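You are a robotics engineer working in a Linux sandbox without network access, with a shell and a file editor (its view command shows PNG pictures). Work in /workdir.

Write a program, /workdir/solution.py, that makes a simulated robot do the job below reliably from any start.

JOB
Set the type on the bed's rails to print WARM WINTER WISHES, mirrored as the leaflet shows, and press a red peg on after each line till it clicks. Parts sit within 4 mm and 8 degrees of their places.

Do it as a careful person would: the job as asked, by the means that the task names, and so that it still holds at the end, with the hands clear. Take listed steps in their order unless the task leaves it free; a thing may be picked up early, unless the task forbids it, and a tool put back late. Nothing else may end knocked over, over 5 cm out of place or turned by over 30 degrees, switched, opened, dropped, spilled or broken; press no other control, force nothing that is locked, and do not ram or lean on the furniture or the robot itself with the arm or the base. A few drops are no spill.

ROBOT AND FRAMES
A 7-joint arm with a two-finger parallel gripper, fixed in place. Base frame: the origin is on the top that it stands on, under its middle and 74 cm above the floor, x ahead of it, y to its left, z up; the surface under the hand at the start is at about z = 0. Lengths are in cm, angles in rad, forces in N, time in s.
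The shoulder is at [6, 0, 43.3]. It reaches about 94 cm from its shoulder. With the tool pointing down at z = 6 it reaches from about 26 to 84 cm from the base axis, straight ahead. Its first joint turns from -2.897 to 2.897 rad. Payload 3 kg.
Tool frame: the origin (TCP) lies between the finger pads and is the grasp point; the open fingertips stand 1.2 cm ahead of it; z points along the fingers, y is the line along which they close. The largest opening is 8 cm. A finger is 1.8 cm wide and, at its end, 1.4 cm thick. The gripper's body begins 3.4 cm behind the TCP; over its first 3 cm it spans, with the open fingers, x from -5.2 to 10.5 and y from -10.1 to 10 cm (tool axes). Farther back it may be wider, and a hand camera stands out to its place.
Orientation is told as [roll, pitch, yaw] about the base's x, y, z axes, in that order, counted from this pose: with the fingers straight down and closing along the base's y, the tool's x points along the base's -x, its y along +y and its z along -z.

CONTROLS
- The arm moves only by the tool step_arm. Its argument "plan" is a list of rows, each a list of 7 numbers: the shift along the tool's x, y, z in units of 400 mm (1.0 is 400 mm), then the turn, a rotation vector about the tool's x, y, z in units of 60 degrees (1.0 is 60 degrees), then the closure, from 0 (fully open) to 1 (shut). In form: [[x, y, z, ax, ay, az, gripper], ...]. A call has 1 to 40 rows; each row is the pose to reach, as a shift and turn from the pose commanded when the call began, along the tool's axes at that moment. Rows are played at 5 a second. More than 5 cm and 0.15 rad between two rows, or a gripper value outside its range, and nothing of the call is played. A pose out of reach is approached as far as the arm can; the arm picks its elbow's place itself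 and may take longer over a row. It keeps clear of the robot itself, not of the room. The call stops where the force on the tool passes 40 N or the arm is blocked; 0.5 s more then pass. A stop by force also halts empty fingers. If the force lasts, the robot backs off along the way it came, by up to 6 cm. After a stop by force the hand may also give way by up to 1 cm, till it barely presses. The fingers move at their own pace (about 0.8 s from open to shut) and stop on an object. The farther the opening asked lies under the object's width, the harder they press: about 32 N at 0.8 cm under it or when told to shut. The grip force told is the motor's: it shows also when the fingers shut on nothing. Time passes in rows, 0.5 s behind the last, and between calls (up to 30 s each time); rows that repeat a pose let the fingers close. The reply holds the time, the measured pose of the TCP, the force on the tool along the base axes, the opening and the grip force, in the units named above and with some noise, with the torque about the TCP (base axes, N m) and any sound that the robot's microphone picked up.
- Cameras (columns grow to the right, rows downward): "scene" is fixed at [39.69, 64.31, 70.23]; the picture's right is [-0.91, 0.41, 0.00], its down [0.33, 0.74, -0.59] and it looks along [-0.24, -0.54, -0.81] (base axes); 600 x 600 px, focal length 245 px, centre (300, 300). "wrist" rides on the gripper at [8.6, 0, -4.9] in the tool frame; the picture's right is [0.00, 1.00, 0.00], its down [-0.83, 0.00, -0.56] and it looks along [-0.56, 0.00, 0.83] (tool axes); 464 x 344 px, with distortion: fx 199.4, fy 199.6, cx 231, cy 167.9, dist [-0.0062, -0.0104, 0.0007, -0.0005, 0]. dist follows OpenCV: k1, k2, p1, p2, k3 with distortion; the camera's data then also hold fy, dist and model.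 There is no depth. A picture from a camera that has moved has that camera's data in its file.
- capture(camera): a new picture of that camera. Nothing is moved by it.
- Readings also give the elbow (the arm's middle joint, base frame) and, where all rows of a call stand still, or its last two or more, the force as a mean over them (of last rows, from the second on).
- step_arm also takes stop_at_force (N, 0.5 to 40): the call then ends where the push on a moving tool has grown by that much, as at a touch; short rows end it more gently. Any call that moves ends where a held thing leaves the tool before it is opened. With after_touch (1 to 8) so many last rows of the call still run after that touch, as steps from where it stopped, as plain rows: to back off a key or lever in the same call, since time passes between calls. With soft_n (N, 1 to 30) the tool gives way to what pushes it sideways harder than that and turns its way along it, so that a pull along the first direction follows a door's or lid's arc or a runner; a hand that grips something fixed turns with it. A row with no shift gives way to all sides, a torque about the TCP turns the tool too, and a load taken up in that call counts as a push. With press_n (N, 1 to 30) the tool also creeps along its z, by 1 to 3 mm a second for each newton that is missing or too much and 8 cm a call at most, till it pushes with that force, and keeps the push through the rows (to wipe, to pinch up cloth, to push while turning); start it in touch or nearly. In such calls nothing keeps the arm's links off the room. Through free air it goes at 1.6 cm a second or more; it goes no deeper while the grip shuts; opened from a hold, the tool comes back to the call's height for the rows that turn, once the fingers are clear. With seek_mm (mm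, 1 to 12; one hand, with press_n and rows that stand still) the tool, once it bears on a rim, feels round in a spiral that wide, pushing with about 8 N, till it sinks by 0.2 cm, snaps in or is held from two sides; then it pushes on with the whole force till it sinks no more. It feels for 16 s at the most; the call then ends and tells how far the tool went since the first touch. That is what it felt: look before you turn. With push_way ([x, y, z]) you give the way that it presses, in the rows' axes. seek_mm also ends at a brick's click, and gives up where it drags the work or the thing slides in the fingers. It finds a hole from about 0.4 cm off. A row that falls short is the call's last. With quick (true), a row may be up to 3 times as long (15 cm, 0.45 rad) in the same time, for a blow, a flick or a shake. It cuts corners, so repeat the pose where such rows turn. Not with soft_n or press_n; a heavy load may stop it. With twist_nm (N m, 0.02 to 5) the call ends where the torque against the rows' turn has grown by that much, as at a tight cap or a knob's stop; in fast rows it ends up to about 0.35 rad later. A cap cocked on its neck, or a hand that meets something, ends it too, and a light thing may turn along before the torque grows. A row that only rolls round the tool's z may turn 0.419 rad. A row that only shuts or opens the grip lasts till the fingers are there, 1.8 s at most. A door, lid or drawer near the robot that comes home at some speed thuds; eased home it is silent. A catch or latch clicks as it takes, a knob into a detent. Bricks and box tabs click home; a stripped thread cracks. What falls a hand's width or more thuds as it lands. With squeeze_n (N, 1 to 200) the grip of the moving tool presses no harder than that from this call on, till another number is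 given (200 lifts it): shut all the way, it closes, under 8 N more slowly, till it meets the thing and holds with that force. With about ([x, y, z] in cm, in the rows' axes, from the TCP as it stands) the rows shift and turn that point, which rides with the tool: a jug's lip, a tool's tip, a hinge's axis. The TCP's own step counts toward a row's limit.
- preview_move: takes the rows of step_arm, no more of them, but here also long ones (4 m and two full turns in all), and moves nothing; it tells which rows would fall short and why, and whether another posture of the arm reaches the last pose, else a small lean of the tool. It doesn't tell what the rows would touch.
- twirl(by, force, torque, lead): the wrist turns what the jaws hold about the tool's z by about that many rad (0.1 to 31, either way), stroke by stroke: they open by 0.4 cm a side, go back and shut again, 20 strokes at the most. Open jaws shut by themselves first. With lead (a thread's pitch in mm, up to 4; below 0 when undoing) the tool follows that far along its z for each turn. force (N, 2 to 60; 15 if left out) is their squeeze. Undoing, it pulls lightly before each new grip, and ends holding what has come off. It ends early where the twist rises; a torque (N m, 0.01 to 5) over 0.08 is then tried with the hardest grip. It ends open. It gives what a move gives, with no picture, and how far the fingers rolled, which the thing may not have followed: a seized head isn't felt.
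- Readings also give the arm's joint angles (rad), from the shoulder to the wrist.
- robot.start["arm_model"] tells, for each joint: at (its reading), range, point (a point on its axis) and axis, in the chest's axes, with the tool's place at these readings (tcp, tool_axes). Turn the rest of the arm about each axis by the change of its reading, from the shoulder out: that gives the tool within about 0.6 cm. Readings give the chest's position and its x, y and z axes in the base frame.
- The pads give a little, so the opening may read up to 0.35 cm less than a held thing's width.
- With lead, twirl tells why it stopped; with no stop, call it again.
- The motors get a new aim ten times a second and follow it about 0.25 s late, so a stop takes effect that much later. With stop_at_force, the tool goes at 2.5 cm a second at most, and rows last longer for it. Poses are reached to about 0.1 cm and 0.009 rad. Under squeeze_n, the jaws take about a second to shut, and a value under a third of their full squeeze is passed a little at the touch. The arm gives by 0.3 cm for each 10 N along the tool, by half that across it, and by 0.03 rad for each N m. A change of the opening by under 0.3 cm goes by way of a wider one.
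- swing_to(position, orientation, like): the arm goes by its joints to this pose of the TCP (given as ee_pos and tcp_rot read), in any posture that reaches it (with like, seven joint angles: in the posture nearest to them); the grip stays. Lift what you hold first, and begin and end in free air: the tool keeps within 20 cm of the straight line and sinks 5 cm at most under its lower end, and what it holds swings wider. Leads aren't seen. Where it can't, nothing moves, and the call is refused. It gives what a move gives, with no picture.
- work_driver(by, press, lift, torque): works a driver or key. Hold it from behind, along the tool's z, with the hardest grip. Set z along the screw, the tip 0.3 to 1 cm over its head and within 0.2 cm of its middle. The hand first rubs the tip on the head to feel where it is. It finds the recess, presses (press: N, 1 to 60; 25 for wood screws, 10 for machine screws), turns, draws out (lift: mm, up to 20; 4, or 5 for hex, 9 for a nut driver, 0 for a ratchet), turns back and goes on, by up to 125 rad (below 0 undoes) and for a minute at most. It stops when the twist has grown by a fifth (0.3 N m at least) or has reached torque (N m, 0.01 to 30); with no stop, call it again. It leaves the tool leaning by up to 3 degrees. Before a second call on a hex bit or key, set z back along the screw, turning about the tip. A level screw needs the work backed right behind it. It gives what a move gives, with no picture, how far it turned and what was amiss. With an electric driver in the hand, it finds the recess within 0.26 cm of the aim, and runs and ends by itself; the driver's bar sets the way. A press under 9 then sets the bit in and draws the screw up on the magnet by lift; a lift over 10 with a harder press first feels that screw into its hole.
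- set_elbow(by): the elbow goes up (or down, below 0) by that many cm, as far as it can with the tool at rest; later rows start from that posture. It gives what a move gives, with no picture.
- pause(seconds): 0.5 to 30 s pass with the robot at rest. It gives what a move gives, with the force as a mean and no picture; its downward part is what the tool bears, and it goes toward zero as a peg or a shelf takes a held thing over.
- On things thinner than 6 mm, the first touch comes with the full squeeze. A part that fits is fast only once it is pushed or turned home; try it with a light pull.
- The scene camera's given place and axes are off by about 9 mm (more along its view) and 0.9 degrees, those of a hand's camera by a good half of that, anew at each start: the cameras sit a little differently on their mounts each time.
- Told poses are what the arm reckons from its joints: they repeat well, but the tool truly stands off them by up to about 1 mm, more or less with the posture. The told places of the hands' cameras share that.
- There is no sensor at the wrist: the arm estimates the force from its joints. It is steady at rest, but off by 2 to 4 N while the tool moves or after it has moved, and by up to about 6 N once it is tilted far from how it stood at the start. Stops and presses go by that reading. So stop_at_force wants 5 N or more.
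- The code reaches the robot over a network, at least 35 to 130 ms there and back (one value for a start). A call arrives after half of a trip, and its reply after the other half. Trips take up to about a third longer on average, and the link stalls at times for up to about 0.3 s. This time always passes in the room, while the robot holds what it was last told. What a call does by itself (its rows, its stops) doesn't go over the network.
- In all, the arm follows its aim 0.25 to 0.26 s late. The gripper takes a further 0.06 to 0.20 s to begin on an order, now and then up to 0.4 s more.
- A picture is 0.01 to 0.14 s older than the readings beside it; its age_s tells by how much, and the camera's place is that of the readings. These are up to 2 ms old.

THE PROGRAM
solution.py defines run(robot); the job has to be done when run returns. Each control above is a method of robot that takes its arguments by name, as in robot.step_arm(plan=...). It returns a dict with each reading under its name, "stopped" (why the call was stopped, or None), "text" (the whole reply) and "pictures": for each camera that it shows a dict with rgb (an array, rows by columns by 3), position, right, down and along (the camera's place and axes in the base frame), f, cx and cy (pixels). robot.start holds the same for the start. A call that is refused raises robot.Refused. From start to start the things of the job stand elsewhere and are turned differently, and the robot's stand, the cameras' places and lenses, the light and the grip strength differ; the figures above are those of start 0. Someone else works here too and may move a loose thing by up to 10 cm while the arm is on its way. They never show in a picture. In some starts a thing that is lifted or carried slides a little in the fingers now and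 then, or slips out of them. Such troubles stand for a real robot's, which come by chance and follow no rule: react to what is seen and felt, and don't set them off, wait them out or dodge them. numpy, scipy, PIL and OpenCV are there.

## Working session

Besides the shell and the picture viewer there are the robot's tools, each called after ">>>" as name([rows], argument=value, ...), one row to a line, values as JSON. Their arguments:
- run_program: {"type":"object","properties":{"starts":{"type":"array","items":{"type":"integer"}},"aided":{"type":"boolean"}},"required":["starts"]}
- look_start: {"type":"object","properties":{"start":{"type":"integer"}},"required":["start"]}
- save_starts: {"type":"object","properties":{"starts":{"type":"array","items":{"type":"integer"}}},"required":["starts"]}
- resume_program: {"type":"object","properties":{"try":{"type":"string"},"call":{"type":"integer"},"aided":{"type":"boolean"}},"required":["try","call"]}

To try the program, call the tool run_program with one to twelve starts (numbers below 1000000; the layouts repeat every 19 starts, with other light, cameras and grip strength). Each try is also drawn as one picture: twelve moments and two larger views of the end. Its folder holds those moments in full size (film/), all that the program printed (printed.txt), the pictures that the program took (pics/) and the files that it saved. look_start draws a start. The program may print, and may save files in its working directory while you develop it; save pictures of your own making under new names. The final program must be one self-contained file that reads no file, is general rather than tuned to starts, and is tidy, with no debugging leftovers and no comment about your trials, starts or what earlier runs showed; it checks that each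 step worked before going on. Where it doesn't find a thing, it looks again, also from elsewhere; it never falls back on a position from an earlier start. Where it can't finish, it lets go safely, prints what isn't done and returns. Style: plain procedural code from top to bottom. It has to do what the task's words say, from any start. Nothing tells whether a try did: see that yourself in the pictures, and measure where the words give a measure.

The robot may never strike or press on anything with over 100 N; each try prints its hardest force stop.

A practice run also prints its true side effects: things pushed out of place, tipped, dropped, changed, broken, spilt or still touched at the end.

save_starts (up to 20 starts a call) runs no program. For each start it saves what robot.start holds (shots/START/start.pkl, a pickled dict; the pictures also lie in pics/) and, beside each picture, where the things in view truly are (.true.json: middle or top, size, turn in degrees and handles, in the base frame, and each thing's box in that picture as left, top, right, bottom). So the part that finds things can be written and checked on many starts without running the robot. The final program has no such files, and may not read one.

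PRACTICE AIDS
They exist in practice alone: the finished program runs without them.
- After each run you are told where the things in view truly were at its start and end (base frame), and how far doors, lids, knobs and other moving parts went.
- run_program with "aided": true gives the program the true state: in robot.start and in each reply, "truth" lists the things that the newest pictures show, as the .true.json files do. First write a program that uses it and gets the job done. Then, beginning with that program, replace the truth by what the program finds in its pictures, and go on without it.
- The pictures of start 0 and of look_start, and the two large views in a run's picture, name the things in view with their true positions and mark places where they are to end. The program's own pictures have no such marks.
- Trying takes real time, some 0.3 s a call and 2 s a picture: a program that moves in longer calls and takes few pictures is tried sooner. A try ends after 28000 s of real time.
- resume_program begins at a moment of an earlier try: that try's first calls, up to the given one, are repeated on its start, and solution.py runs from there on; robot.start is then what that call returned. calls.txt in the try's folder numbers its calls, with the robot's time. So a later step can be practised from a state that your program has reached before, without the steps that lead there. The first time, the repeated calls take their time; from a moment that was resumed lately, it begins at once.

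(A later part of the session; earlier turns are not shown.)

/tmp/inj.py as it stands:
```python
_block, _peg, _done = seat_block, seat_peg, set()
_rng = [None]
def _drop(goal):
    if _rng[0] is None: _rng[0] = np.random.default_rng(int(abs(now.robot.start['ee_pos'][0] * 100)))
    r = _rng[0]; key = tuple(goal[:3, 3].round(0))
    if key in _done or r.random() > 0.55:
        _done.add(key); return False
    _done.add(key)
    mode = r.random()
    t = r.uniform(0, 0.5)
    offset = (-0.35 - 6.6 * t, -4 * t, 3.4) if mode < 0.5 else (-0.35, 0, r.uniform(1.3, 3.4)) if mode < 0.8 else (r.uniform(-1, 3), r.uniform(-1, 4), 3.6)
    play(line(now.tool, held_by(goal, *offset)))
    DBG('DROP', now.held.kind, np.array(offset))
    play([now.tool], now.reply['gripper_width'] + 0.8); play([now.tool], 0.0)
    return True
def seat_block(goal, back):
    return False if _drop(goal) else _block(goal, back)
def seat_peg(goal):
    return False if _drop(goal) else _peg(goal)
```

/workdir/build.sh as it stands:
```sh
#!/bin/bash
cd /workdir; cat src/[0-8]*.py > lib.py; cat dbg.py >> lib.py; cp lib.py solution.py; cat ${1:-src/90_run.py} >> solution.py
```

View /workdir/a.png

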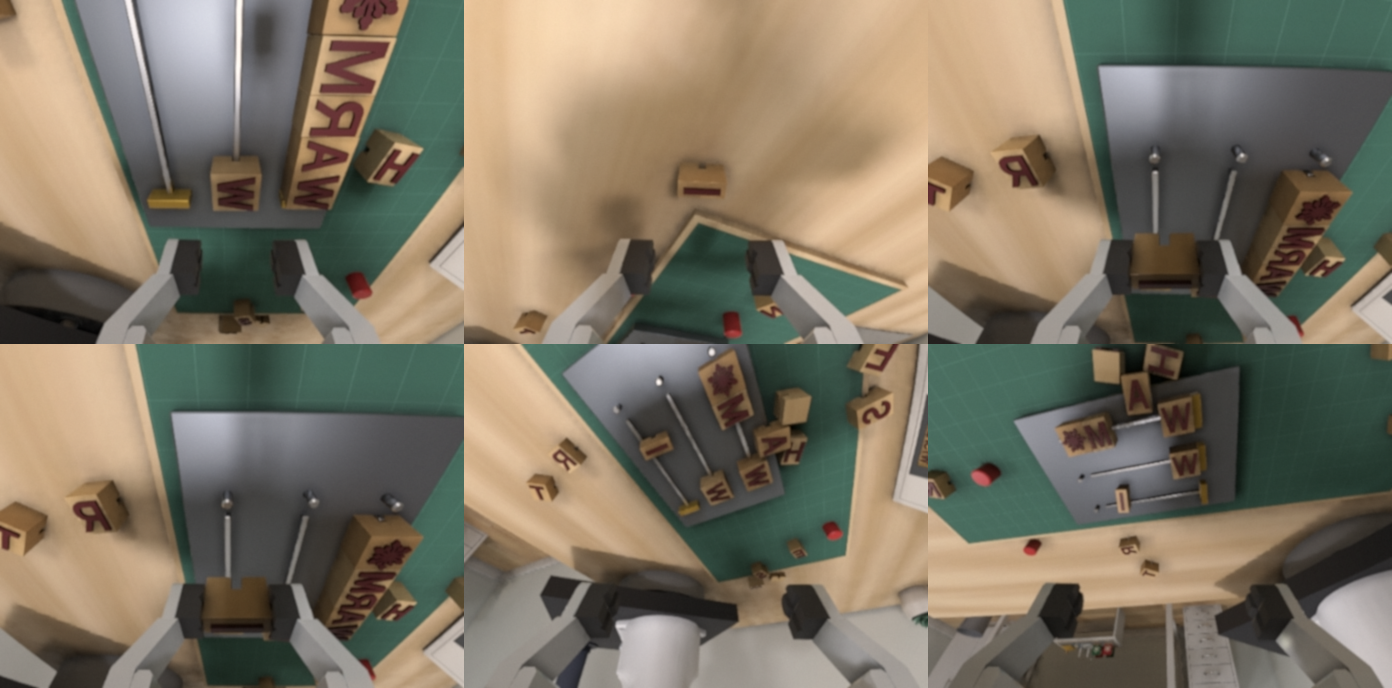

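```bash
cd /workdir && grep -n "now\.bed\|with_mat\|bed_edges" src/* | cut -c1-190; grep -n "def ground" -A14 src/*; cat mk8.sh
```

```text
src/20_arm.py:90:    return [box((-200, 43, 0), (200, 200, 200), now.bed), box((-200, 31, 0), (-30, 43, 12), now.bed),
src/20_arm.py:91:            box((48, 27, 0), (200, 43, 20), now.bed), box((69, -200, 0), (200, 200, 200), now.bed)]
src/20_arm.py:108:    mat = box((*(middle - half), -5), (*(middle + half), MAT_TOP), now.bed)
src/20_arm.py:109:    bed = box((-BED_SIZE[0] / 2, -BED_SIZE[1] / 2, -5), (BED_SIZE[0] / 2, BED_SIZE[1] / 2, BED_TOP), now.bed)
src/20_arm.py:110:    return [mat, bed] + [box((STOP_FACE, rail - 1.5, 0), (STOP_FACE + STOP_SIZE[0], rail + 1.5, STOP_TOP), now.bed)
src/20_arm.py:120:    rails = [box((STOP_FACE - length, rail - 0.2, 0), (STOP_FACE, rail + 0.2, RAIL_TOP), now.bed)
src/20_arm.py:122:    studs = [box((stud - 0.3, rail - 0.3, 0), (stud + 0.3, rail + 0.3, STUD_TOP), now.bed)
src/30_move.py:161:    toward = now.bed[:3, 3] - now.joint_points[0]
src/55_bed.py:9:def bed_edges(view, bed, reach, with_mat):
src/55_bed.py:20:    green = usable & (((numbers < 4) & with_mat) | ((numbers // 4 == 1) & (behind < 0.5)))
src/55_bed.py:35:    values = np.r_[np.zeros(6), now.bed[:2, 3], yaw_of(now.bed)]
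src/55_bed.py:39:        seen = [bed_edges(view, now.bed, reach, True) for view in views]
src/55_bed.py:48:        now.mount, now.bed = nudge(values[:6]), flat_pose(*values[6:])
src/55_bed.py:54:    return now.bed @ flat_pose(x, y, yaw) @ pose(axes=turn(x=np.pi / 2 - LEAFLET_LEAN))
src/60_parts.py:27:    at = local(now.bed, points)[..., :2]
src/60_parts.py:39:    spots = carry(now.bed, grid(np.arange(-44, 44.0, 2), (-17, -14, -11, 20), [0]))
src/60_parts.py:501:    xs, ys = (np.arange(-far, far, 0.4) + at for at, far in zip(local(now.bed, middle), reach))
src/60_parts.py:502:    spots = carry(now.bed, grid(xs, ys, [0]))
src/60_parts.py:504:    stops = [new_part(UNREAD, now.bed @ pose((STOP_FACE + 0.4, rail, BED_TOP + 0.3)), 0.8) for rail in RAILS]
src/60_parts.py:532:    spots = carry(now.bed, grid(xs, ys, zs))
src/60_parts.py:533:    backdrop = carry(now.bed, grid((-14, 14), (-BED_SIZE[1] / 2, 10), [BED_TOP]))
src/70_grasp.py:152:    spots = carry(now.bed, grid(np.arange(-30, 31, 2.0), np.arange(-20, 13, 2.0), [0]))
src/80_hand.py:62:        if near and np.all(np.abs(local(now.bed, part.pose[:3, 3]) - local(now.bed, middle))[:2] < reach):
src/80_hand.py:69:    DBG('scan', ''.join(sorted(part.kind for part in loose_parts())), len(now.parts), [local(now.bed, d)[:2].round().tolist() for d in doubts])
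src/80_hand.py:98:        views += look_at(carry(now.bed, (x, y, 1.5)), distance, slant, yaw_of(now.bed) + heading + swerve)
src/80_hand.py:104:    now.doubts = rescan(views, carry(now.bed, (0, -1, 0)), (52, 32))
src/80_hand.py:135:        DBG('LOST', part.kind, local(now.bed, now.tool[:3, 3]))
src/80_hand.py:219:        DBG('aside', *((local(now.bed, landing[0][:3, 3]), np.degrees(np.arccos(-landing[0][2, 2])), np.degrees(np.arccos(np.clip((landing[0] @ now.grip)[2, 2], -1, 1)))) 
src/80_hand.py:249:        return now.bed @ pose((STUDS[row], RAILS[row], BED_TOP + PEG_HEIGHT / 2))
src/80_hand.py:253:    return now.bed @ pose((along, RAILS[row], BED_TOP + BLOCK_HEIGHT / 2))
src/80_hand.py:377:    corners = carry(now.bed, [(x, y, end[2, 3]) for x, y in ((-12, 11.5), (12, 11.5), (12, -11.5), (-12, -11.5))])
src/80_hand.py:420:    zone = box((-9.5, -8.3, 0), (8.5, 8.3, 9), now.bed)
src/80_hand.py:422:    return sorted(strays, key=lambda part: local(now.bed, part.pose[:3, 3]) @ (1, 0, -10))
src/90_run.py:10:        now.bed = find_mat(far)
src/90_run.py:11:        if now.bed is None:
src/60_parts.py:25:def ground(points):
src/60_parts.py-26-    """The height of the table, the mat, the bed or the set type under points."""
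src/60_parts.py-27-    at = local(now.bed, points)[..., :2]
src/60_parts.py-28-    on_mat = (np.abs(at - MAT_MIDDLE) < np.array(MAT_SIZE) / 2 + MAT_RIM).all(-1)
src/60_parts.py-29-    height = np.where((np.abs(at) < np.array(BED_SIZE) / 2).all(-1), BED_TOP, on_mat * MAT_TOP)
src/60_parts.py-30-    for part in now.parts:
src/60_parts.py-31-        if part.slot and np.max(points[..., 2]) > TYPE_TOP - 0.5:
src/60_parts.py-32-            over = (np.abs(local(part.pose, points)[..., :2]) < part.size[:2] / 2).all(-1)
src/60_parts.py-33-            height = np.where(over & (points[..., 2] > TYPE_TOP - 0.5), TYPE_TOP, height)
src/60_parts.py-34-    return height
src/60_parts.py-35-
src/60_parts.py-36-
src/60_parts.py-37-def learn_wood(views):
src/60_parts.py-38-    """Notes the table's colour, against which all other colours are judged."""
src/60_parts.py-39-    spots = carry(now.bed, grid(np.arange(-44, 44.0, 2), (-17, -14, -11, 20), [0]))
#!/bin/bash
cd /workdir; n=$(grep -n "^_block, _peg" exp8.py | cut -d: -f1); tail -n +$n exp8.py > /tmp/inj.py; cat src/90_run.py > exp8.py; echo >> exp8.py; echo >> exp8.py; cat /tmp/inj.py >> exp8.py; ./build.sh exp8.py
```

```bash
cd /workdir && sed -n 108,124p src/60_parts.py; echo ...; sed -n 495,570p src/60_parts.py; cat /tmp/inj.py 2>/dev/null || tail -40 exp8.py; cat build.sh
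```

```text
                      [np.maximum(first, second) > 0.1, contour, (first > 0.1) | contour], first > 0.3)
    near_side = ((sorts == GLYPH) & (second > 0))[..., None]
    if part.kind in GLYPHS:
        beside = points + 0.1 * other + np.where(near_side, RELIEF, -RELIEF) * sight / np.maximum(first, 0.3)[..., None]
        shown &= (sorts != GLYPH) | (sample(glyph_picture(part.kind), beside[..., :2] * 20 + 40) < 0.4) & (
            np.abs(beside[..., :2]) < part.size[:2] / 2 + 0.03).all(-1)
    return points - near_side * UP * RELIEF, shown


def other_solids(part):
    """What may hide a part: its neighbours, the mat, the bed, the stops, the leaflet and the stand."""
    return ([solid_of(other) for other in now.parts if other is not part and 1.2 < apart(other.pose, part.pose)[0] < 10]
            + [(frame, half - 0.05) for frame, half in fixtures()] + screens())


def edges_seen(view, part, reach, solids):
    """The part's edge points that a view should show, and what the search across each of them finds."""
...
    boxes = distinct([(part.worth, part) for part in tried if part.kind == UNREAD], 4)
    return read_letters([part.pose @ pose(UP * BLOCK_HEIGHT / 2) for part in boxes], 2)


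def lively_spots(views, middle, reach):
    """Places near a point where the views show corners in the colours of parts that no known part explains."""
    xs, ys = (np.arange(-far, far, 0.4) + at for at, far in zip(local(now.bed, middle), reach))
    spots = carry(now.bed, grid(xs, ys, [0]))
    spots[:, 2] = ground(spots) + 1.3
    stops = [new_part(UNREAD, now.bed @ pose((STOP_FACE + 0.4, rail, BED_TOP + 0.3)), 0.8) for rail in RAILS]
    total, weight = np.zeros(len(spots)), 1e-9
    for view in views:
        eye = camera_of(view)[:3, 3]
        usable = (hue(view, WARM) > -0.1) | (hue(view, INK) > 0.2)
        usable = np.uint8(cv2.dilate(np.uint8(usable), np.ones((3, 3))) * open_view(view, 8))
        for part in now.parts + stops:
            grown = part.pose[:3, 3] + 1.25 * (corners_of(part) - part.pose[:3, 3])
            if (local(camera_of(view), grown)[:, 2] > 2).all():
                cv2.fillConvexPoly(usable, cv2.convexHull(np.int32(project(view, grown))), 0)
        tensor = slopes_of(view, 0.8)
        tensor = tensor * (usable / (tensor[..., 0] + tensor[..., 2] + 0.3))[..., None]
        xx, xy, yy = cv2.split(cv2.GaussianBlur(tensor, (0, 0), 7))
        corners = (xx + yy) / 2 - np.hypot((xx - yy) / 2, xy)
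        corners += cv2.GaussianBlur(usable * np.float32(hue(view, INK) > 0.2) / 3, (0, 0), 7)
        worth = (sees(view, spots, 42) & ~hidden(eye, spots, screens())) / np.sum((spots - eye) ** 2, 1) ** 2
        total, weight = total + worth * sample(corners, project(view, spots)), weight + worth
    lively = np.float32(total / weight).reshape(len(xs), len(ys))
    lively = cv2.GaussianBlur(lively, (0, 0), 1.2)
    peaks = ((lively == cv2.dilate(lively, np.ones((5, 5)))) & (lively > 0.08)).ravel()
    peaks &= distance_to(walls() + screens()[:1], spots) > 0.5
    order = np.argsort(-lively.ravel()[peaks])
    return spots[peaks][order], lively.ravel()[peaks][order]


def odd_spots(views):
    """Places over the bed where the views agree on something in the colours of a part that no known part explains."""
    xs, ys, zs = np.arange(-12, 12.1, 0.4), np.arange(-8, 8.1, 0.4), BED_TOP + np.arange(0.8, 4.3, 0.4)
    spots = carry(now.bed, grid(xs, ys, zs))
    backdrop = carry(now.bed, grid((-14, 14), (-BED_SIZE[1] / 2, 10), [BED_TOP]))
    known = [corners_of(part) for part in now.parts]
    known += [carry(frame, grid(*zip(-half, half))) for frame, half in fixtures()[2:]]
    possible, fresh, count = distance_to(small_solids(), spots) > 0.5, 0, 0
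    for view in views:
        coloured = np.float32((hue(view, WARM) > -0.2) | (hue(view, INK) > 0.2))
        bare = np.zeros(coloured.shape, np.uint8)
        for corners in [backdrop] + known:
            if (local(camera_of(view), corners)[:, 2] > 2).all():
                cv2.fillConvexPoly(bare, cv2.convexHull(np.int32(project(view, corners))), int(corners is backdrop))
        seen, pixels = sees(view, spots, 32), project(view, spots)
        possible = possible * np.where(seen, sample(cv2.GaussianBlur(coloured, (0, 0), 3), pixels), 1)
        fresh = fresh + seen * sample(cv2.GaussianBlur(coloured * cv2.erode(bare, np.ones((5, 5))), (0, 0), 3), pixels)
        count = count + seen
    odd = np.reshape(possible * fresh / np.maximum(count, 1) * (count > 1), (len(xs), len(ys), -1))
    odd = gaussian_filter(odd, 1.5).ravel()
    found = []
    while odd.max() > 0.12 and len(found) < 3:
        found.append(spots[odd.argmax()])
        odd[np.linalg.norm(spots - found[-1], axis=1) < 3] = 0
    return found


def find_parts(views, middle, reach, also, thorough):
    """Adds the parts that the views show near a point or at the spots given; gives the places that stay unexplained."""
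    known, doubts = -1, []
    while len(now.parts) > known:
        known, earlier, doubts = len(now.parts), doubts, []
        odd = odd_spots(views) if len(now.parts) < len(ALL_KINDS) else []
        for spot, liveliness in [*((spot, 1.0) for spot in odd + also), *zip(*lively_spots(views, middle, reach))]:
            if all(box_distance(solid_of(part), spot) > 0.3 for part in now.parts):
                tried = any(np.linalg.norm(spot - other) < 0.5 for other, _ in earlier)
                part = None if tried else identify(spot, views, (), thorough and len(now.parts) < len(ALL_KINDS))
                if part and part.worth > now.least_worth:
                    now.parts.append(part)
                else:
                    doubts.append((spot, liveliness))
    return [spot for spot, liveliness in doubts if liveliness > 0.15]
_block, _peg, _done = seat_block, seat_peg, set()
_rng = [None]
def _drop(goal):
    if _rng[0] is None: _rng[0] = np.random.default_rng(int(abs(now.robot.start['ee_pos'][0] * 100)))
    r = _rng[0]; key = tuple(goal[:3, 3].round(0))
    if key in _done or r.random() > 0.55:
        _done.add(key); return False
    _done.add(key)
    mode = r.random()
    t = r.uniform(0, 0.5)
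    offset = (-0.35 - 6.6 * t, -4 * t, 3.4) if mode < 0.5 else (-0.35, 0, r.uniform(1.3, 3.4)) if mode < 0.8 else (r.uniform(-1, 3), r.uniform(-1, 4), 3.6)
    play(line(now.tool, held_by(goal, *offset)))
    DBG('DROP', now.held.kind, np.array(offset))
    play([now.tool], now.reply['gripper_width'] + 0.8); play([now.tool], 0.0)
    return True
def seat_block(goal, back):
    return False if _drop(goal) else _block(goal, back)
def seat_peg(goal):
    return False if _drop(goal) else _peg(goal)
#!/bin/bash
cd /workdir; cat src/[0-8]*.py > lib.py; cat dbg.py >> lib.py; cp lib.py solution.py; cat ${1:-src/90_run.py} >> solution.py
```

```bash
cd /workdir && python3 - <<'EOF'
L=open('runs/037_start727/calls.txt').read().split('\n')
n=0
for l in L:
    if 'capture' in l: n+=1
    if 49<=n<=53: print(l, f'V{n}' if 'capture' in l else '')
EOF
grep -h -B4 "LOST" runs/03[123]_start*/log.txt | grep STOP | cut -d']' -f2- | sort | uniq -c
```

```text
196 317.6 s capture V49
197 321.1 s step_arm 
198 321.2 s capture V50
199 322.2 s step_arm 
200 324.2 s step_arm 
201 325.5 s step_arm 
202 327.1 s step_arm 
203 329.6 s step_arm 
204 329.7 s capture V51
205 330.8 s step_arm 
206 331.6 s step_arm 
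207 333.2 s step_arm 
208 334.0 s step_arm 
209 336.3 s step_arm 
210 337.1 s step_arm 
211 339.4 s step_arm 
212 340.2 s step_arm 
213 342.0 s step_arm 
214 342.8 s step_arm 
215 345.1 s step_arm 
216 345.9 s step_arm 
217 347.8 s step_arm 
218 349.2 s step_arm 
219 350.2 s step_arm 
220 350.3 s capture V52
221 351.6 s step_arm 
222 352.4 s step_arm 
223 354.4 s step_arm 
224 355.3 s step_arm 
225 358.4 s step_arm 
226 360.0 s step_arm 
227 361.2 s step_arm 
228 363.0 s step_arm 
229 363.1 s capture V53
230 366.6 s step_arm 
      1  STOP step_arm stopped in row 10: the held thing left the tool; the commanded pose is | HEARD None
      1  STOP step_arm stopped in row 12: the held thing left the tool; the commanded pose is | HEARD None
      1  STOP step_arm stopped in row 1: the held thing left the tool; the commanded pose is  | HEARD None
      1  STOP step_arm stopped in row 4: the held thing left the tool; the commanded pose is  | HEARD None
      1  STOP step_arm stopped in row 5: the force on the tool changed by as much as was aske | HEARD None
      2  STOP step_arm stopped in row 8: the held thing left the tool; the commanded pose is  | HEARD None
```

```bash
cd /workdir && ls && wc -l src/* solution.py && diff -r src old/src_035 && echo same && cat src/80_hand.py
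```

```text
a.png
b.png
base.py
big.txt
build.sh
c.png
c6.pkl
cal.pkl
dbg.py
dbgsol.py
ed.py
elb.pkl
exp1.py
exp2.py
exp3.py
exp4.py
exp5.py
exp6.py
exp7.py
exp8.py
exp9.py
fin.py
fin2.py
final.py
geo.py
glyphs.pkl
held.pkl
lib.py
lib_reg.npy
libold.py
libold_reg.npy
mk8.sh
mont.py
off.py
old
pegs.pkl
pics
runs
sa.py
sd.py
shots
sl.py
sm.py
solution.py
src
start0
t1.py
t10.py
t11.py
t12.py
t13.py
t14.py
t15.py
t16.py
t17.py
t18.py
t19.py
t2.py
t20.py
t21.py
t22.py
t23.py
t24.py
t25.py
t26.py
t27.py
t28.py
t29.py
t3.py
t30.py
t31.py
t32.py
t33.py
t34.py
t35.py
t36.py
t37.py
t38.py
t39.py
t4.py
t40.py
t41.py
t42.py
t43.py
t44.py
t45.py
t46.py
t47.py
t48.py
t49.py
t5.py
t50.py
t51.py
t52.py
t53.py
t54.py
t55.py
t56.py
t57.py
t58.py
t59.py
t6.py
t60.py
t61.py
t7.py
t8.py
t9.py
v1.py
v2.py
v3.py
v4.py
    81 src/00_head.py
    82 src/10_geom.py
   157 src/20_arm.py
   185 src/30_move.py
   100 src/40_cam.py
    88 src/50_edges.py
    85 src/55_bed.py
   570 src/60_parts.py
   187 src/70_grasp.py
   505 src/80_hand.py
    47 src/90_run.py
  2063 solution.py
  4150 total
same


# ---------------------------------------------------------------- keeping track of the parts

def loose_parts():
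    return [part for part in now.parts if part.slot is None and part is not now.held]


def forget(part):
    now.parts = [other for other in now.parts if other is not part]


def confirms(seen, part):
    """Whether a new fit can be trusted; it takes less where the part is found just where it was."""
    return seen.worth > (0.38 if apart(seen.pose, part.pose)[0] < 0.4 else 0.5)


def glance_at(part):
    """Looks at a part from where the hand is; if it hasn't moved, the pictures from its examination count too."""
    view = snap()
    forget(part)
    seen = judged(copy_at(part, part.pose), [view])
    if seen.worth < 0.3 or apart(seen.pose, part.pose)[0] > 0.5:
        part.views = []
    return look_again(part, [view] + part.views)


def look_again(part, views):
    """Replaces what is known of a part by what the views show in its place; if they show none, looks all round."""
    forget(part)
    seen = identify(part.pose[:3, 3], views, [part], len(views) > 1 and not part.views)
    DBG('again', part.kind, *((seen.kind, seen.size[0], seen.worth, seen.read, seen.pose[:3, 3] - part.pose[:3, 3], 'tilt', np.degrees(np.arccos(np.clip(seen.pose[2, 2], -1, 1)))) if seen else ()))
    if seen is None or not confirms(seen, part):
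        search_near(part.pose[:3, 3])
        return False
    if seen.kind == part.kind == PEG and not seen.read:
        seen.read = part.read
        if seen.pose[:3, 2] @ part.pose[:3, 2] < 0:
            seen.pose = seen.pose @ pose(axes=turn(x=np.pi))
    vars(part).update(vars(seen), tries=part.tries, examined=part.examined, views=part.views)
    now.parts.append(part)
    return True


def examine(part):
    """Looks at a part from close by; at a lying peg also along its axis, so that its ends show."""
    spot, axis = part.pose[:3, 3], part.pose[:3, 2]
    views = views_around(spot, 15, 3)
    if part.kind == PEG and abs(axis[2]) < 0.7:
        for end in (-axis, axis):
            views += look_at(spot, 15, 0.85, np.arctan2(end[1], end[0]))
    part.examined, part.views = True, []
    look_again(part, views)
    part.views = views


def rescan(views, middle, reach, thorough=False):
    """Brings the list of loose parts near a point up to date; gives the places that stay unexplained."""
    covered = []
    for part in list(now.parts):
        near = [view for view in nearest_views(part.pose[:3, 3], views) if sees(view, corners_of(part), 32).all()]
        if near and np.all(np.abs(local(now.bed, part.pose[:3, 3]) - local(now.bed, middle))[:2] < reach):
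            seen = judged(copy_at(part, part.pose), near)
            if part.slot and seen.worth < 0.6:
                covered.append(part.pose[:3, 3] + BLOCK_HEIGHT * UP)
            elif not confirms(seen, part):
                forget(part)
    doubts = find_parts(views, middle, reach, covered, thorough)
    DBG('scan', ''.join(sorted(part.kind for part in loose_parts())), len(now.parts), [local(now.bed, d)[:2].round().tolist() for d in doubts])
    return doubts


def views_around(spot, distance, count=2):
    """Pictures of a spot from different sides."""
    views = look_at(spot, distance, 0.35)
    heading, step = yaw_of(now.tool) + np.pi, 1.3 * np.sign(now.joints[6] + 0.8)
    for k in range(1, count):
        views += look_at(spot, distance, 0.5, heading + k * step)
    return views


def inspect(spot):
    """Looks closely for whatever lies at a spot."""
    rescan(views_around(spot, 15, 3), spot, (4.5, 4.5), True)


def search_near(spot):
    """Looks for a part that is no longer where it was."""
    spot = np.r_[spot[:2], ground(spot) + 1.2]
    for doubt in rescan(views_around(spot, 24), spot, (15, 15))[:3]:
        if len(now.parts) < len(ALL_KINDS):
            inspect(doubt)


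def tour(stations, swerve=0.0):
    views = []
    for x, y, distance, slant, heading in stations:
        views += look_at(carry(now.bed, (x, y, 1.5)), distance, slant, yaw_of(now.bed) + heading + swerve)
    return views


def search_table(views):
    now.parts = [part for part in now.parts if part.slot]
    now.doubts = rescan(views, carry(now.bed, (0, -1, 0)), (52, 32))


# ---------------------------------------------------------------- taking and setting down

def sliding_axes():
    """The level way along the pads, the closing line and the way in which a held part would slide down."""
    closing, downward = now.tool[:3, 1], -rising_way(now.tool)
    return np.c_[np.cross(closing, downward), closing, downward]


def grip_terms(part):
    """Equations for a small motion that would set a held part square and centred between the pads."""
    closing, axes, ways = now.tool[:3, 1], part.pose[:3, :3], sliding_axes()
    nearest = axes[:, np.abs(closing @ axes).argmax()]
    nearest = nearest * np.sign(nearest @ closing)
    if part.kind == PEG and abs(closing @ axes[:, 2]) < 0.7:
        nearest = unit(closing - axes[:, 2] * (closing @ axes[:, 2]))
    expected = now.tool @ now.grip
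    wanted = np.r_[(expected[:3, 3] - part.pose[:3, 3]) @ ways, np.cross(nearest, closing) @ ways]
    wanted[1] = closing @ (now.tool[:3, 3] - part.pose[:3, 3])
    wanted[4] = rotation_vector(expected[:3, :3] @ axes.T) @ closing
    firm = np.array([5, 20, 2, 100, 30, 100])
    return np.kron(np.eye(2), ways.T) * firm[:, None], wanted * firm


def holding():
    """Whether the fingers still hold the part; if not, it is looked for."""
    if now.held and now.reply["gripper_width"] < 0.9:
        part, now.held = now.held, None
        print("A part slipped out of the fingers; looking for it.")
        DBG('LOST', part.kind, local(now.bed, now.tool[:3, 3]))
        forget(part)
        play([now.tool], 3.0)
        search_near(now.tool[:3, 3])
    return now.held is not None


def measure_grip(view):
    """The held part as a wrist picture shows it, where it may have slid and turned between the pads."""
    view.opening = 9.0
    part, middle, ways = now.held, now.held.pose[:3, 3], sliding_axes()
    frames = np.array([pose(middle, turn(*ways[:, 1] * angle) @ part.pose[:3, :3])
                       for angle in np.arange(-0.6, 0.61, 0.05)])
    shifts = grid(np.arange(-0.4, 0.41, 0.08), [0], np.arange(-0.5, 1.31, 0.05)) @ ways.T
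    total, weight = edge_answers(view, part, frames, shifts)
    match = total - 0.25 * weight
    guesses = [copy_at(part, shifted(frames[k], shifts[match[:, k].argmax()])) for k in np.argsort(-match.max(0))[:10]]
    guesses.append(copy_at(part, part.pose))
    for guess in guesses:
        fit_part(guess, [view], (3, 2, 1.5, 1.5), grip_terms)
        if part.kind == PEG:
            guess.pose = guess.pose @ flat_pose(0, 0, -yaw_of(np.linalg.inv(part.pose) @ guess.pose))
        distance, angle = apart(guess.pose, part.pose)
        guess.worth = guess.evidence - min(8, 10 * distance + 40 * angle)
    return max(guesses, key=lambda guess: guess.worth)


def check_grip():
    seen = measure_grip(snap())
    DBG('pre', change := np.linalg.inv(now.tool) @ seen.pose @ np.linalg.inv(now.grip)) if 0 else (change := np.linalg.inv(now.tool) @ seen.pose @ np.linalg.inv(now.grip))
    DBG('grip', now.held.kind, seen.score, (change @ now.grip)[:3, 3] - now.grip[:3, 3], np.degrees(rotation_vector(change[:3, :3])), now.reply['gripper_width'])
    now.held.pose, now.grip = seen.pose, np.linalg.inv(now.tool) @ seen.pose


def over_grasp(grasp, height):
    return shifted(grasp.tool, height * rising_way(grasp.tool))


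def take(part, plan):
    """Looks closely at a part, grips it as the plan says and lifts it; tells whether the hand then holds it."""
    grasp = plan(part)
    for _ in range(3):
        if not (grasp and travel(over_grasp(grasp, 5), grasp.posture, grasp.opening) and glance_at(part)):
            return False
        grasp = plan(part)
        if grasp and alike(now.tool, over_grasp(grasp, 5), 1.5, 0.3):
            break
    if not (grasp and travel(over_grasp(grasp, 3.2), grasp.posture, grasp.opening)):
        return False
    reached, part.views = creep(grasp.tool, 8), []
    if reached or apart(now.tool, grasp.tool)[0] < 0.7:
        play([grasp.tool if reached else now.tool], 0.0)
        DBG('shut', now.reply['gripper_width'], grasp.width, grasp.total, np.degrees(np.arccos(-now.tool[2, 2])), np.array(now.reply['force']))
        if grasp.width - 0.4 < now.reply["gripper_width"] < max(grasp.width + 0.3, grasp.span):
            now.held, now.grip = part, shifted(grasp.grip, local(now.tool, grasp.tool[:3, 3]) * [1, 0, 1])
            rise(4.0)
            return holding()
        play([now.tool], grasp.opening)
    print("The fingers missed a part; looking at it again.")
    DBG('MISSED', part.kind)
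    now.shunned.append((over_grasp(grasp, 5), (2, 0.2)))
    rise(5.0)
    part.examined = False
    return False


def holding_at(place):
    """The tool pose that puts the held part at a pose."""
    return place @ np.linalg.inv(now.grip)


def let_go(opening):
    part, now.held = now.held, None
    play([now.tool] * 2, opening)
    rise(5.0)
    return part


def set_aside():
    """Sets the held part down in the open, as nearly face up as the hand can."""
    opening = now.reply["gripper_width"] + 1.2
    check_grip()
    for _ in range(3):
        landing = best_landing(now.held, now.grip, opening)
        DBG('aside', *((local(now.bed, landing[0][:3, 3]), np.degrees(np.arccos(-landing[0][2, 2])), np.degrees(np.arccos(np.clip((landing[0] @ now.grip)[2, 2], -1, 1)))) if landing else ()))
        arrived = landing and travel(shifted(landing[0], 3 * UP), landing[1])
        if not holding():
            return
        planned = now.grip
        check_grip()
        if arrived and apart(planned, now.grip)[1] < 0.15:
            break
    part_gap, finger_gap, hand_gap = ((points[:, 2] - ground(points)).min() for points in (
        corners_of(now.held), carry(now.tool, finger_points(opening)), carry(now.tool, HAND_POINTS)))
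    lowest = shifted(now.tool, -min(part_gap + 0.25, finger_gap, hand_gap - 0.2) * UP)
    if creep(shifted(lowest, 1.25 * UP), 8):
        creep(lowest, 6, 0.15)
    if holding():
        part = let_go(opening)
        part.examined = False
        look_again(part, [snap()])


# ---------------------------------------------------------------- seating the parts

def kind_for(slot):
    row, column = slot
    return (LINES[row] + PEG)[column]


def slot_pose(slot, short=0.0):
    """Where a block or, after the last block of a line, the peg belongs; a block may be left short of it."""
    row, column = slot
    if kind_for(slot) == PEG:
        return now.bed @ pose((STUDS[row], RAILS[row], BED_TOP + PEG_HEIGHT / 2))
    widths = np.array([WIDTHS[letter] for letter in LINES[row]])
    widths += (RAIL_LENGTHS[row] - widths.sum()) / len(widths)
    along = STOP_FACE - widths[:column].sum() - widths[column] / 2 - short
    return now.bed @ pose((along, RAILS[row], BED_TOP + BLOCK_HEIGHT / 2))


def shortfall(slot):
    """How far short of its slot the robot's stand makes the hand leave a block; the next block pushes it home."""
    choices = grid(np.arange(0, 5, 0.25), (0, np.pi))
    tools = [slot_pose(slot, short) @ pose(0.9 * UP, turn(z=way) @ DOWN) for short, way in choices]
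    return choices[np.argmax(clearance(tools, HAND_POINTS, big_solids()) > 0.4), 0]


def entry_of(slot):
    """How far short of its slot a block has to come down."""
    before = slot[0], max(0, slot[1] - 1)
    seen = [-local(slot_pose(before), part.pose[:3, 3])[0] for part in now.parts if part.slot == before]
    return max(shortfall(slot), shortfall(before), *seen)


def open_slots(slots):
    return [slot for slot in slots if all(part.slot != slot for part in now.parts)]


def held_offset(goal):
    return local(goal, now.held.pose[:3, 3])


def held_by(goal, *offset):
    """The tool pose that holds the part at an offset from its goal."""
    return holding_at(goal @ pose(offset))


def grip_suits_slot():
    """Whether the part sits upright in the fingers, with their tips clear of its neighbour and of the bed."""
    half = now.held.size / 2
    tips = local(now.grip, finger_points(now.reply["gripper_width"]))
    tips = tips[tips[:, 2] < half[2]]
    gap = 0.17 if now.held.kind == PEG else 0.03
    return now.grip[2, 2] < -0.93 and np.all(tips[:, 0] < half[0] + gap) and np.all(tips[:, 2] > 0.2 - half[2])


def seat_block(goal, back):
    """Lowers the held block short of its place, feels for the rail to either side and slides the block up."""
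    play(line(now.tool, held_by(goal, -back - 0.15, 0, 2.8)))
    if not creep(held_by(goal, -back - 0.1, 0, 1.0), 7, 0.4):
        return False
    for aside in now.rail_offset + np.array([0, 0.1, -0.1, 0.2, -0.2]):
        play([held_by(goal, -back, aside, 0.85)])
        creep(held_by(goal, -back, aside, -0.4), 6, 0.1)
        DBG('down', held_offset(goal), aside, np.array(now.reply['force']) @ goal[:3, :3])
        if held_offset(goal)[2] < 0.28 or now.reply["gripper_width"] < 0.9:
            break
    else:
        return False
    now.rail_offset = 0.7 * aside
    for lift in (0.05, 0.0, 0.0):
        if held_offset(goal)[0] < -0.1:
            creep(shifted(now.tool, lift * UP + (0.05 - held_offset(goal)[0]) * goal[:3, 0]), 12, 0.12)
            DBG('slid', held_offset(goal), np.array(now.reply['force']) @ goal[:3, :3])
    return True


def seat_peg(goal):
    """Presses the held peg on its stud; tells whether it clicked."""
    play(line(now.tool, held_by(goal, 0, 0, 2.8)))
    if not creep(held_by(goal, 0, 0, 1.6), 7, 0.4):
        return False
    play([held_by(goal, 0, 0, 1.5)])
    creep(held_by(goal, 0, 0, -0.4), 6, 0.1)
    DBG('down', held_offset(goal), np.array(now.reply['force']) @ goal[:3, :3])
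    if "snap" not in str(now.reply.get("heard")) and now.reply["gripper_width"] > 0.9:
        play([now.tool] * 2, press_n=15, seek_mm=4)
        DBG('sought', held_offset(goal), np.array(now.reply['force']) @ goal[:3, :3])
    return "snap" in str(now.reply.get("heard"))


def seen_short(part, goal, views):
    """How far short of its goal the views show a part standing square on the bed; None if they don't show it so."""
    forget(part)
    best, least_worth = None, 0.45
    for short, view in product((0,) if part.kind == PEG else np.arange(0, 3, 0.5), nearest_views(goal[:3, 3], views)):
        seen = judged(fit_part(new_part(part.kind, goal @ pose((-short, 0, 0))), [view], (4, 3)), [view])
        at = local(goal, seen.pose[:3, 3])
        DBG('placed', part.kind, seen.worth, seen.read, at, np.degrees(rotation_vector(goal[:3, :3].T @ seen.pose[:3, :3])), short)
        square = seen.pose[2, 2] > 0.995 and (part.kind == PEG or apart(seen.pose, goal)[1] < 0.1)
        along = 0 if part.kind == PEG else min(0, at[0])
        if square and seen.worth > least_worth and np.linalg.norm(at - (along, 0, 0)) < 0.35:
            best, least_worth = -along, seen.worth
            if seen.worth > 0.65:
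                break
    now.parts.append(part)
    return best


def measure_short(part, goal, views):
    """As the views show it, or, where that isn't at its goal, as closer looks do."""
    short = seen_short(part, goal, views)
    if short is None or short > SHORT_ENOUGH:
        again = seen_short(part, goal, views_around(goal[:3, 3], 15))
        return short if again is None else again
    return short


def close_up(row, short):
    for part in now.parts:
        if part.slot and part.slot[0] == row and part.kind != PEG:
            part.pose = slot_pose(part.slot, short)


def release_in(slot):
    """Lets go of a seated part and looks at it; tells whether it stands in its slot."""
    planned = shortfall(slot)
    part = let_go(now.reply["gripper_width"] + (0.9 if now.held.kind == PEG else 0.42))
    close_up(slot[0], planned)
    short = measure_short(part, slot_pose(slot, planned), [snap()])
    part.examined = False
    if short is not None and short <= SHORT_ENOUGH:
        part.slot, part.pose = slot, slot_pose(slot, planned)
    elif short is not None:
        part.pose = slot_pose(slot, planned + short)
        close_up(slot[0], planned + short)
    return part.slot is not None


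def way_round(end):
    """Tool poses and postures that lead to a pose by the bed's corners, so as not to pass over the type that is set."""
    corners = carry(now.bed, [(x, y, end[2, 3]) for x, y in ((-12, 11.5), (12, 11.5), (12, -11.5), (-12, -11.5))])
    tools = [pose(corner, end[:3, :3]) for corner in corners] + [end]
    postures, reached = solve_joints(tools, solve_joints([end])[0][0])
    free = reached & (free_room(tools, postures, now.opening) > 0) & (posture_strain(postures) < 1.5)
    taken = np.reshape([part.pose[:2, 3] for part in now.parts if part.slot], (-1, 1, 2))

    def risk(way):
        places = [now.tool[:2, 3]] + [tools[k][:2, 3] for k in way]
        points = np.vstack([np.linspace(a, b, int(np.linalg.norm(b - a)) + 1) for a, b in zip(places, places[1:])])
        return 0.08 * len(points) + (np.linalg.norm(points - taken, axis=2) < 4).any(0).sum()

    ways = [way + [4] for way in ([], [0], [2], [1, 0], [2, 3]) if free[way].all()]
    return [(tools[k], postures[k]) for k in min(ways, key=risk)]


def deliver(slot):
    """Carries the held part to its slot and seats it; tells whether it then stands there."""
    goal, back = slot_pose(slot, shortfall(slot)), entry_of(slot) - shortfall(slot) + 0.2
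    for attempt in range(3):
        for tool, posture in way_round(held_by(goal, -7, -4, 3.8)):
            travel(tool, posture)
            if not holding():
                return False
        check_grip()
        if not grip_suits_slot():
            DBG('UNSUITED', now.grip)
            break
        tool = held_by(goal, -back - 0.15, 0, 3.4)
        seated = travel(tool, solve_joints([tool], now.joints)[0][0]) and (
            seat_peg(goal) if now.held.kind == PEG else seat_block(goal, back + 0.2 * attempt))
        if not holding():
            return False
        if seated:
            return release_in(slot)
        rise(3.8 - held_offset(goal)[2])
    if holding():
        set_aside()
    search_near(goal[:3, 3])
    return False


def strays_on_bed(parts):
    """The loose parts that lie in the way of the lines, the highest and the farthest from the stops first."""
    zone = box((-9.5, -8.3, 0), (8.5, 8.3, 9), now.bed)
    strays = [part for part in parts if box_distance(zone, corners_of(part)).min() < 0]
    return sorted(strays, key=lambda part: local(now.bed, part.pose[:3, 3]) @ (1, 0, -10))


def in_surplus(part):
    """Whether more parts of this kind seem to be there than the job has, so that one of them was misread."""
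    return sum(other.kind == part.kind for other in now.parts) > ALL_KINDS.count(part.kind)


def parts_to_try():
    """The loose parts that haven't been given up on, the least tried first."""
    return sorted((part for part in loose_parts() if part.tries < 8), key=lambda part: part.tries)


def fill(slot):
    """Finds a part for a slot and sets it there; tells whether that worked."""
    kind, searches = kind_for(slot), [0.8, -0.8]

    def slot_grasp(part):
        return direct_grasp(part, slot_pose(slot, entry_of(slot))) if part.kind == kind else None

    def effort(part):
        """The cost of bringing a part straight to the slot; infinite while it or others must be shifted first."""
        grasp = all(stray is part for stray in strays_on_bed(parts_to_try())) and slot_grasp(part)
        return grasp.total + part.tries if grasp and grasp.total < 3 + 2 * part.tries else np.inf

    def clearing_grasp(part):
        if np.isfinite(effort(part)):
            return None
        return strays_on_bed([part]) and part.kind != UNREAD and direct_grasp(part, part.pose) or shifting_grasp(part)

    for _ in range(30):
        CHECK(('fill', slot, kind))
        loose = parts_to_try()
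        strays, fitting = strays_on_bed(loose), [part for part in loose if part.kind == kind]
        efforts = [effort(part) for part in fitting]
        awkward = strays or fitting or [part for part in loose if part.kind == UNREAD and kind != PEG]
        suspects = [part for part in loose if in_surplus(part) and not part.examined]
        if strays and not strays[0].examined:
            examine(strays[0])
        elif np.isfinite(efforts).any():
            part = fitting[np.argmin(efforts)]
            part.tries += 1
            if take(part, slot_grasp) and deliver(slot):
                return True
        elif awkward and not awkward[0].examined and not awkward[0].read:
            examine(awkward[0])
        elif awkward:
            if take(awkward[0], clearing_grasp):
                set_aside()
            awkward[0].tries += 1
        elif now.doubts:
            inspect(now.doubts.pop(0))
        elif suspects:
            examine(suspects[0])
        elif searches:
            now.least_worth = 0.45
            search_table(tour(BED_VIEWS[:3] + TABLE_VIEWS, searches.pop()))
        else:
            break
    return False


def check_slots():
    """Looks over all that is set; a part that is amiss counts as loose again, with the rest of its line."""
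    views = tour(BED_VIEWS[1:])
    for part in sorted((part for part in now.parts if part.slot), key=lambda part: part.slot):
        short = part.slot and measure_short(part, slot_pose(part.slot), views)
        if part.slot and (short is None or short > 0.33):
            row, column = part.slot
            DBG('AMISS', part.slot)
            for other in now.parts:
                if other.slot and other.slot[0] == row and other.slot[1] >= column:
                    other.slot, other.tries, other.examined = None, 0, False


def complete(slots):
    """Fills the slots in their order until a look over the bed finds all of them filled."""
    for _ in range(3):
        if not all(fill(slot) for slot in open_slots(slots)):
            return False
        check_slots()
        if not open_slots(slots):
            return True
    return False
```

```bash
cd /workdir && cat src/90_run.py; cat fin2.py; cat build.sh; cat final.py
```

```text
# ---------------------------------------------------------------- the job

def survey():
    """Finds the bed, the leaflet and the parts; tells whether the bed was found."""
    far = [make_view(now.robot.start["pictures"]["scene"], False)]
    SAVE(far[0]); SAVE(make_view(now.robot.start["pictures"]["wrist"], True))
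    for swerve in (0.0, 0.6, -0.6):
        now.bed = find_mat(far)
        if now.bed is None:
            far = [snap("scene")]
            continue
        now.leaflet, now.leaflet_doubt = leaflet_pose(*LEAFLET_FOOT, 0), (15, 6)
        if forearm_at_post():
            unwind()
        views = tour(BED_VIEWS, swerve)
        if views and calibrate(views):
            now.leaflet, now.leaflet_doubt = find_leaflet(views), (10, 0.5)
            views += tour(TABLE_VIEWS)
            calibrate(views)
            now.leaflet, now.leaflet_doubt = find_leaflet(views), (0, 0)
            learn_wood(views)
            search_table(views)
            return True
        now.mount = np.eye(4)
        far = views + [snap("scene")]
    return False


def run(robot):
    vars(now).clear()
    vars(now).update(robot=COUNTED(robot), mount=np.eye(4), parts=[], held=None, opening=8.0, rail_offset=0.0,
                     shunned=[], doubts=[], least_worth=0.52)
    note(robot.start)
    read_arm_model(robot.start)
    blocks = [(row, column) for row, letters in enumerate(LINES) for column in range(len(letters))]
    pegs = [(row, len(letters)) for row, letters in enumerate(LINES)]
    if survey():
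        if complete(blocks):
            complete(blocks + pegs)
        tour(BED_VIEWS[:1])
    else:
        print("The hand could not get a close look at the bed.")
    for row, column in open_slots(blocks + pegs):
        kind = kind_for((row, column))
        print(f"Not done: line {row + 1}, place {column + 1} ({NAMES.get(kind, kind)}).")
import pickle, numpy as np, json, glob, cv2, sys
import dbgsol as S
from dbgsol import *
S.DBG=lambda *a: None
true={}
for d in sorted(glob.glob('runs/03[123]_start*')):
    s=int(d.split('start')[1]); f=sorted(glob.glob(d+'/state_*.pkl'),key=lambda f:int(f.split('_')[-1][:-4]))
    if f: true[s%19]=pickle.load(open(f[0],'rb'))
cam=pose(CAMERA_AT,Rotation.from_matrix(np.array([[0,1,0],[-0.83,0,-0.56],[-0.56,0,0.83]]).T).as_matrix())
def load(f):
    j=json.load(open(f)); j['rgb']=cv2.cvtColor(cv2.imread(f[:-4]+'png'),cv2.COLOR_BGR2RGB)
    v=make_view(j,True); v.opening=8.0; v.tool=v.told@np.linalg.inv(cam); return v
tiles=[]
for d in sorted(glob.glob(f'runs/{sys.argv[1]}_start*')):
    s=int(d.split('start')[1]); vars(now).update(true[s%19]); now.parts=[]; now.mount=np.eye(4); now.leaflet_doubt=(0,0)
    fs=sorted(glob.glob(d+'/pics/*_wrist.json'),key=lambda f:int(f.split('/')[-1].split('_')[0]))
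    first=[load(f) for f in fs[1:17]]; calibrate(first); L0=find_leaflet(first)
    last=[load(f) for f in fs[-4:]]; L1=find_leaflet(last)
    row=f'{s} leaflet moved {np.round(local(now.bed,L1[:3,3])-local(now.bed,L0[:3,3]),1)[:2]}'
    for slot in ((0,5),(1,6),(2,6),(2,2),(2,5)):
        goal=slot_pose(slot); p=judged(fit_part(new_part(kind_for(slot),goal),last,(4,3,2)),last)
        row+=f' {p.kind} {np.round(local(goal,p.pose[:3,3]),2)}'
    print(row)
    v=min(last,key=lambda v:camera_of(v)[2,2]+0.002*camera_of(v)[2,3]*10)
    xs,ys=np.meshgrid(np.arange(-10,9,0.05),np.arange(8,-8,-0.05))
    pts=carry(now.bed,np.stack([xs,ys,np.full_like(xs,TYPE_TOP)],-1))
    im=cv2.cvtColor(sample(v.rgb,project(v,pts)),cv2.COLOR_RGB2BGR).copy(); cv2.putText(im,str(s),(3,15),0,0.5,(0,255,255),1); tiles.append(im)
while len(tiles)%4: tiles.append(tiles[0]*0)
cv2.imwrite('a.png',np.vstack([np.hstack(tiles[k:k+4]) for k in range(0,len(tiles),4)]))
#!/bin/bash
cd /workdir; cat src/[0-8]*.py > lib.py; cat dbg.py >> lib.py; cp lib.py solution.py; cat ${1:-src/90_run.py} >> solution.py
import glob, re, ast
text = ''.join(open(f).read() for f in sorted(glob.glob('/workdir/src/*.py')))
text = '\n'.join(l for l in text.split('\n') if not re.match(r'\s*(DBG|CHECK|SAVE)\(', l))
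text = text.replace('COUNTED(robot)', 'robot')
text = re.sub(r'SAVED\((.*)\)\n', r'\1\n', text)
assert not re.search('DBG|SAVE|CHECK|COUNTED', text)
tree = ast.parse(text)
open('/workdir/solution.py', 'w').write(text)
used = [n.id for n in ast.walk(tree) if isinstance(n, ast.Name) and isinstance(n.ctx, ast.Load)]
top = [n.name for n in tree.body if isinstance(n, ast.FunctionDef)] + [m.id for n in tree.body if isinstance(n, ast.Assign) for t in n.targets for m in ast.walk(t) if isinstance(m, ast.Name)]
print('unused top', [t for t in top if t not in used])
for f in ast.walk(tree):
    if isinstance(f, ast.FunctionDef):
        loads = {n.id for n in ast.walk(f) if isinstance(n, ast.Name) and isinstance(n.ctx, ast.Load)}
        stores = {n.id for n in ast.walk(f) if isinstance(n, ast.Name) and isinstance(n.ctx, ast.Store)} | {a.arg for a in f.args.args}
        if stores - loads - {'_'}: print('unused', f.name, stores - loads - {'_'})
        if stores & set(top): print('shadows', f.name, stores & set(top))
lens = [len(l) for l in text.split('\n')]
print(len(lens), 'lines;', sum(n > 120 for n in lens), 'over 120; max', max(lens))
```

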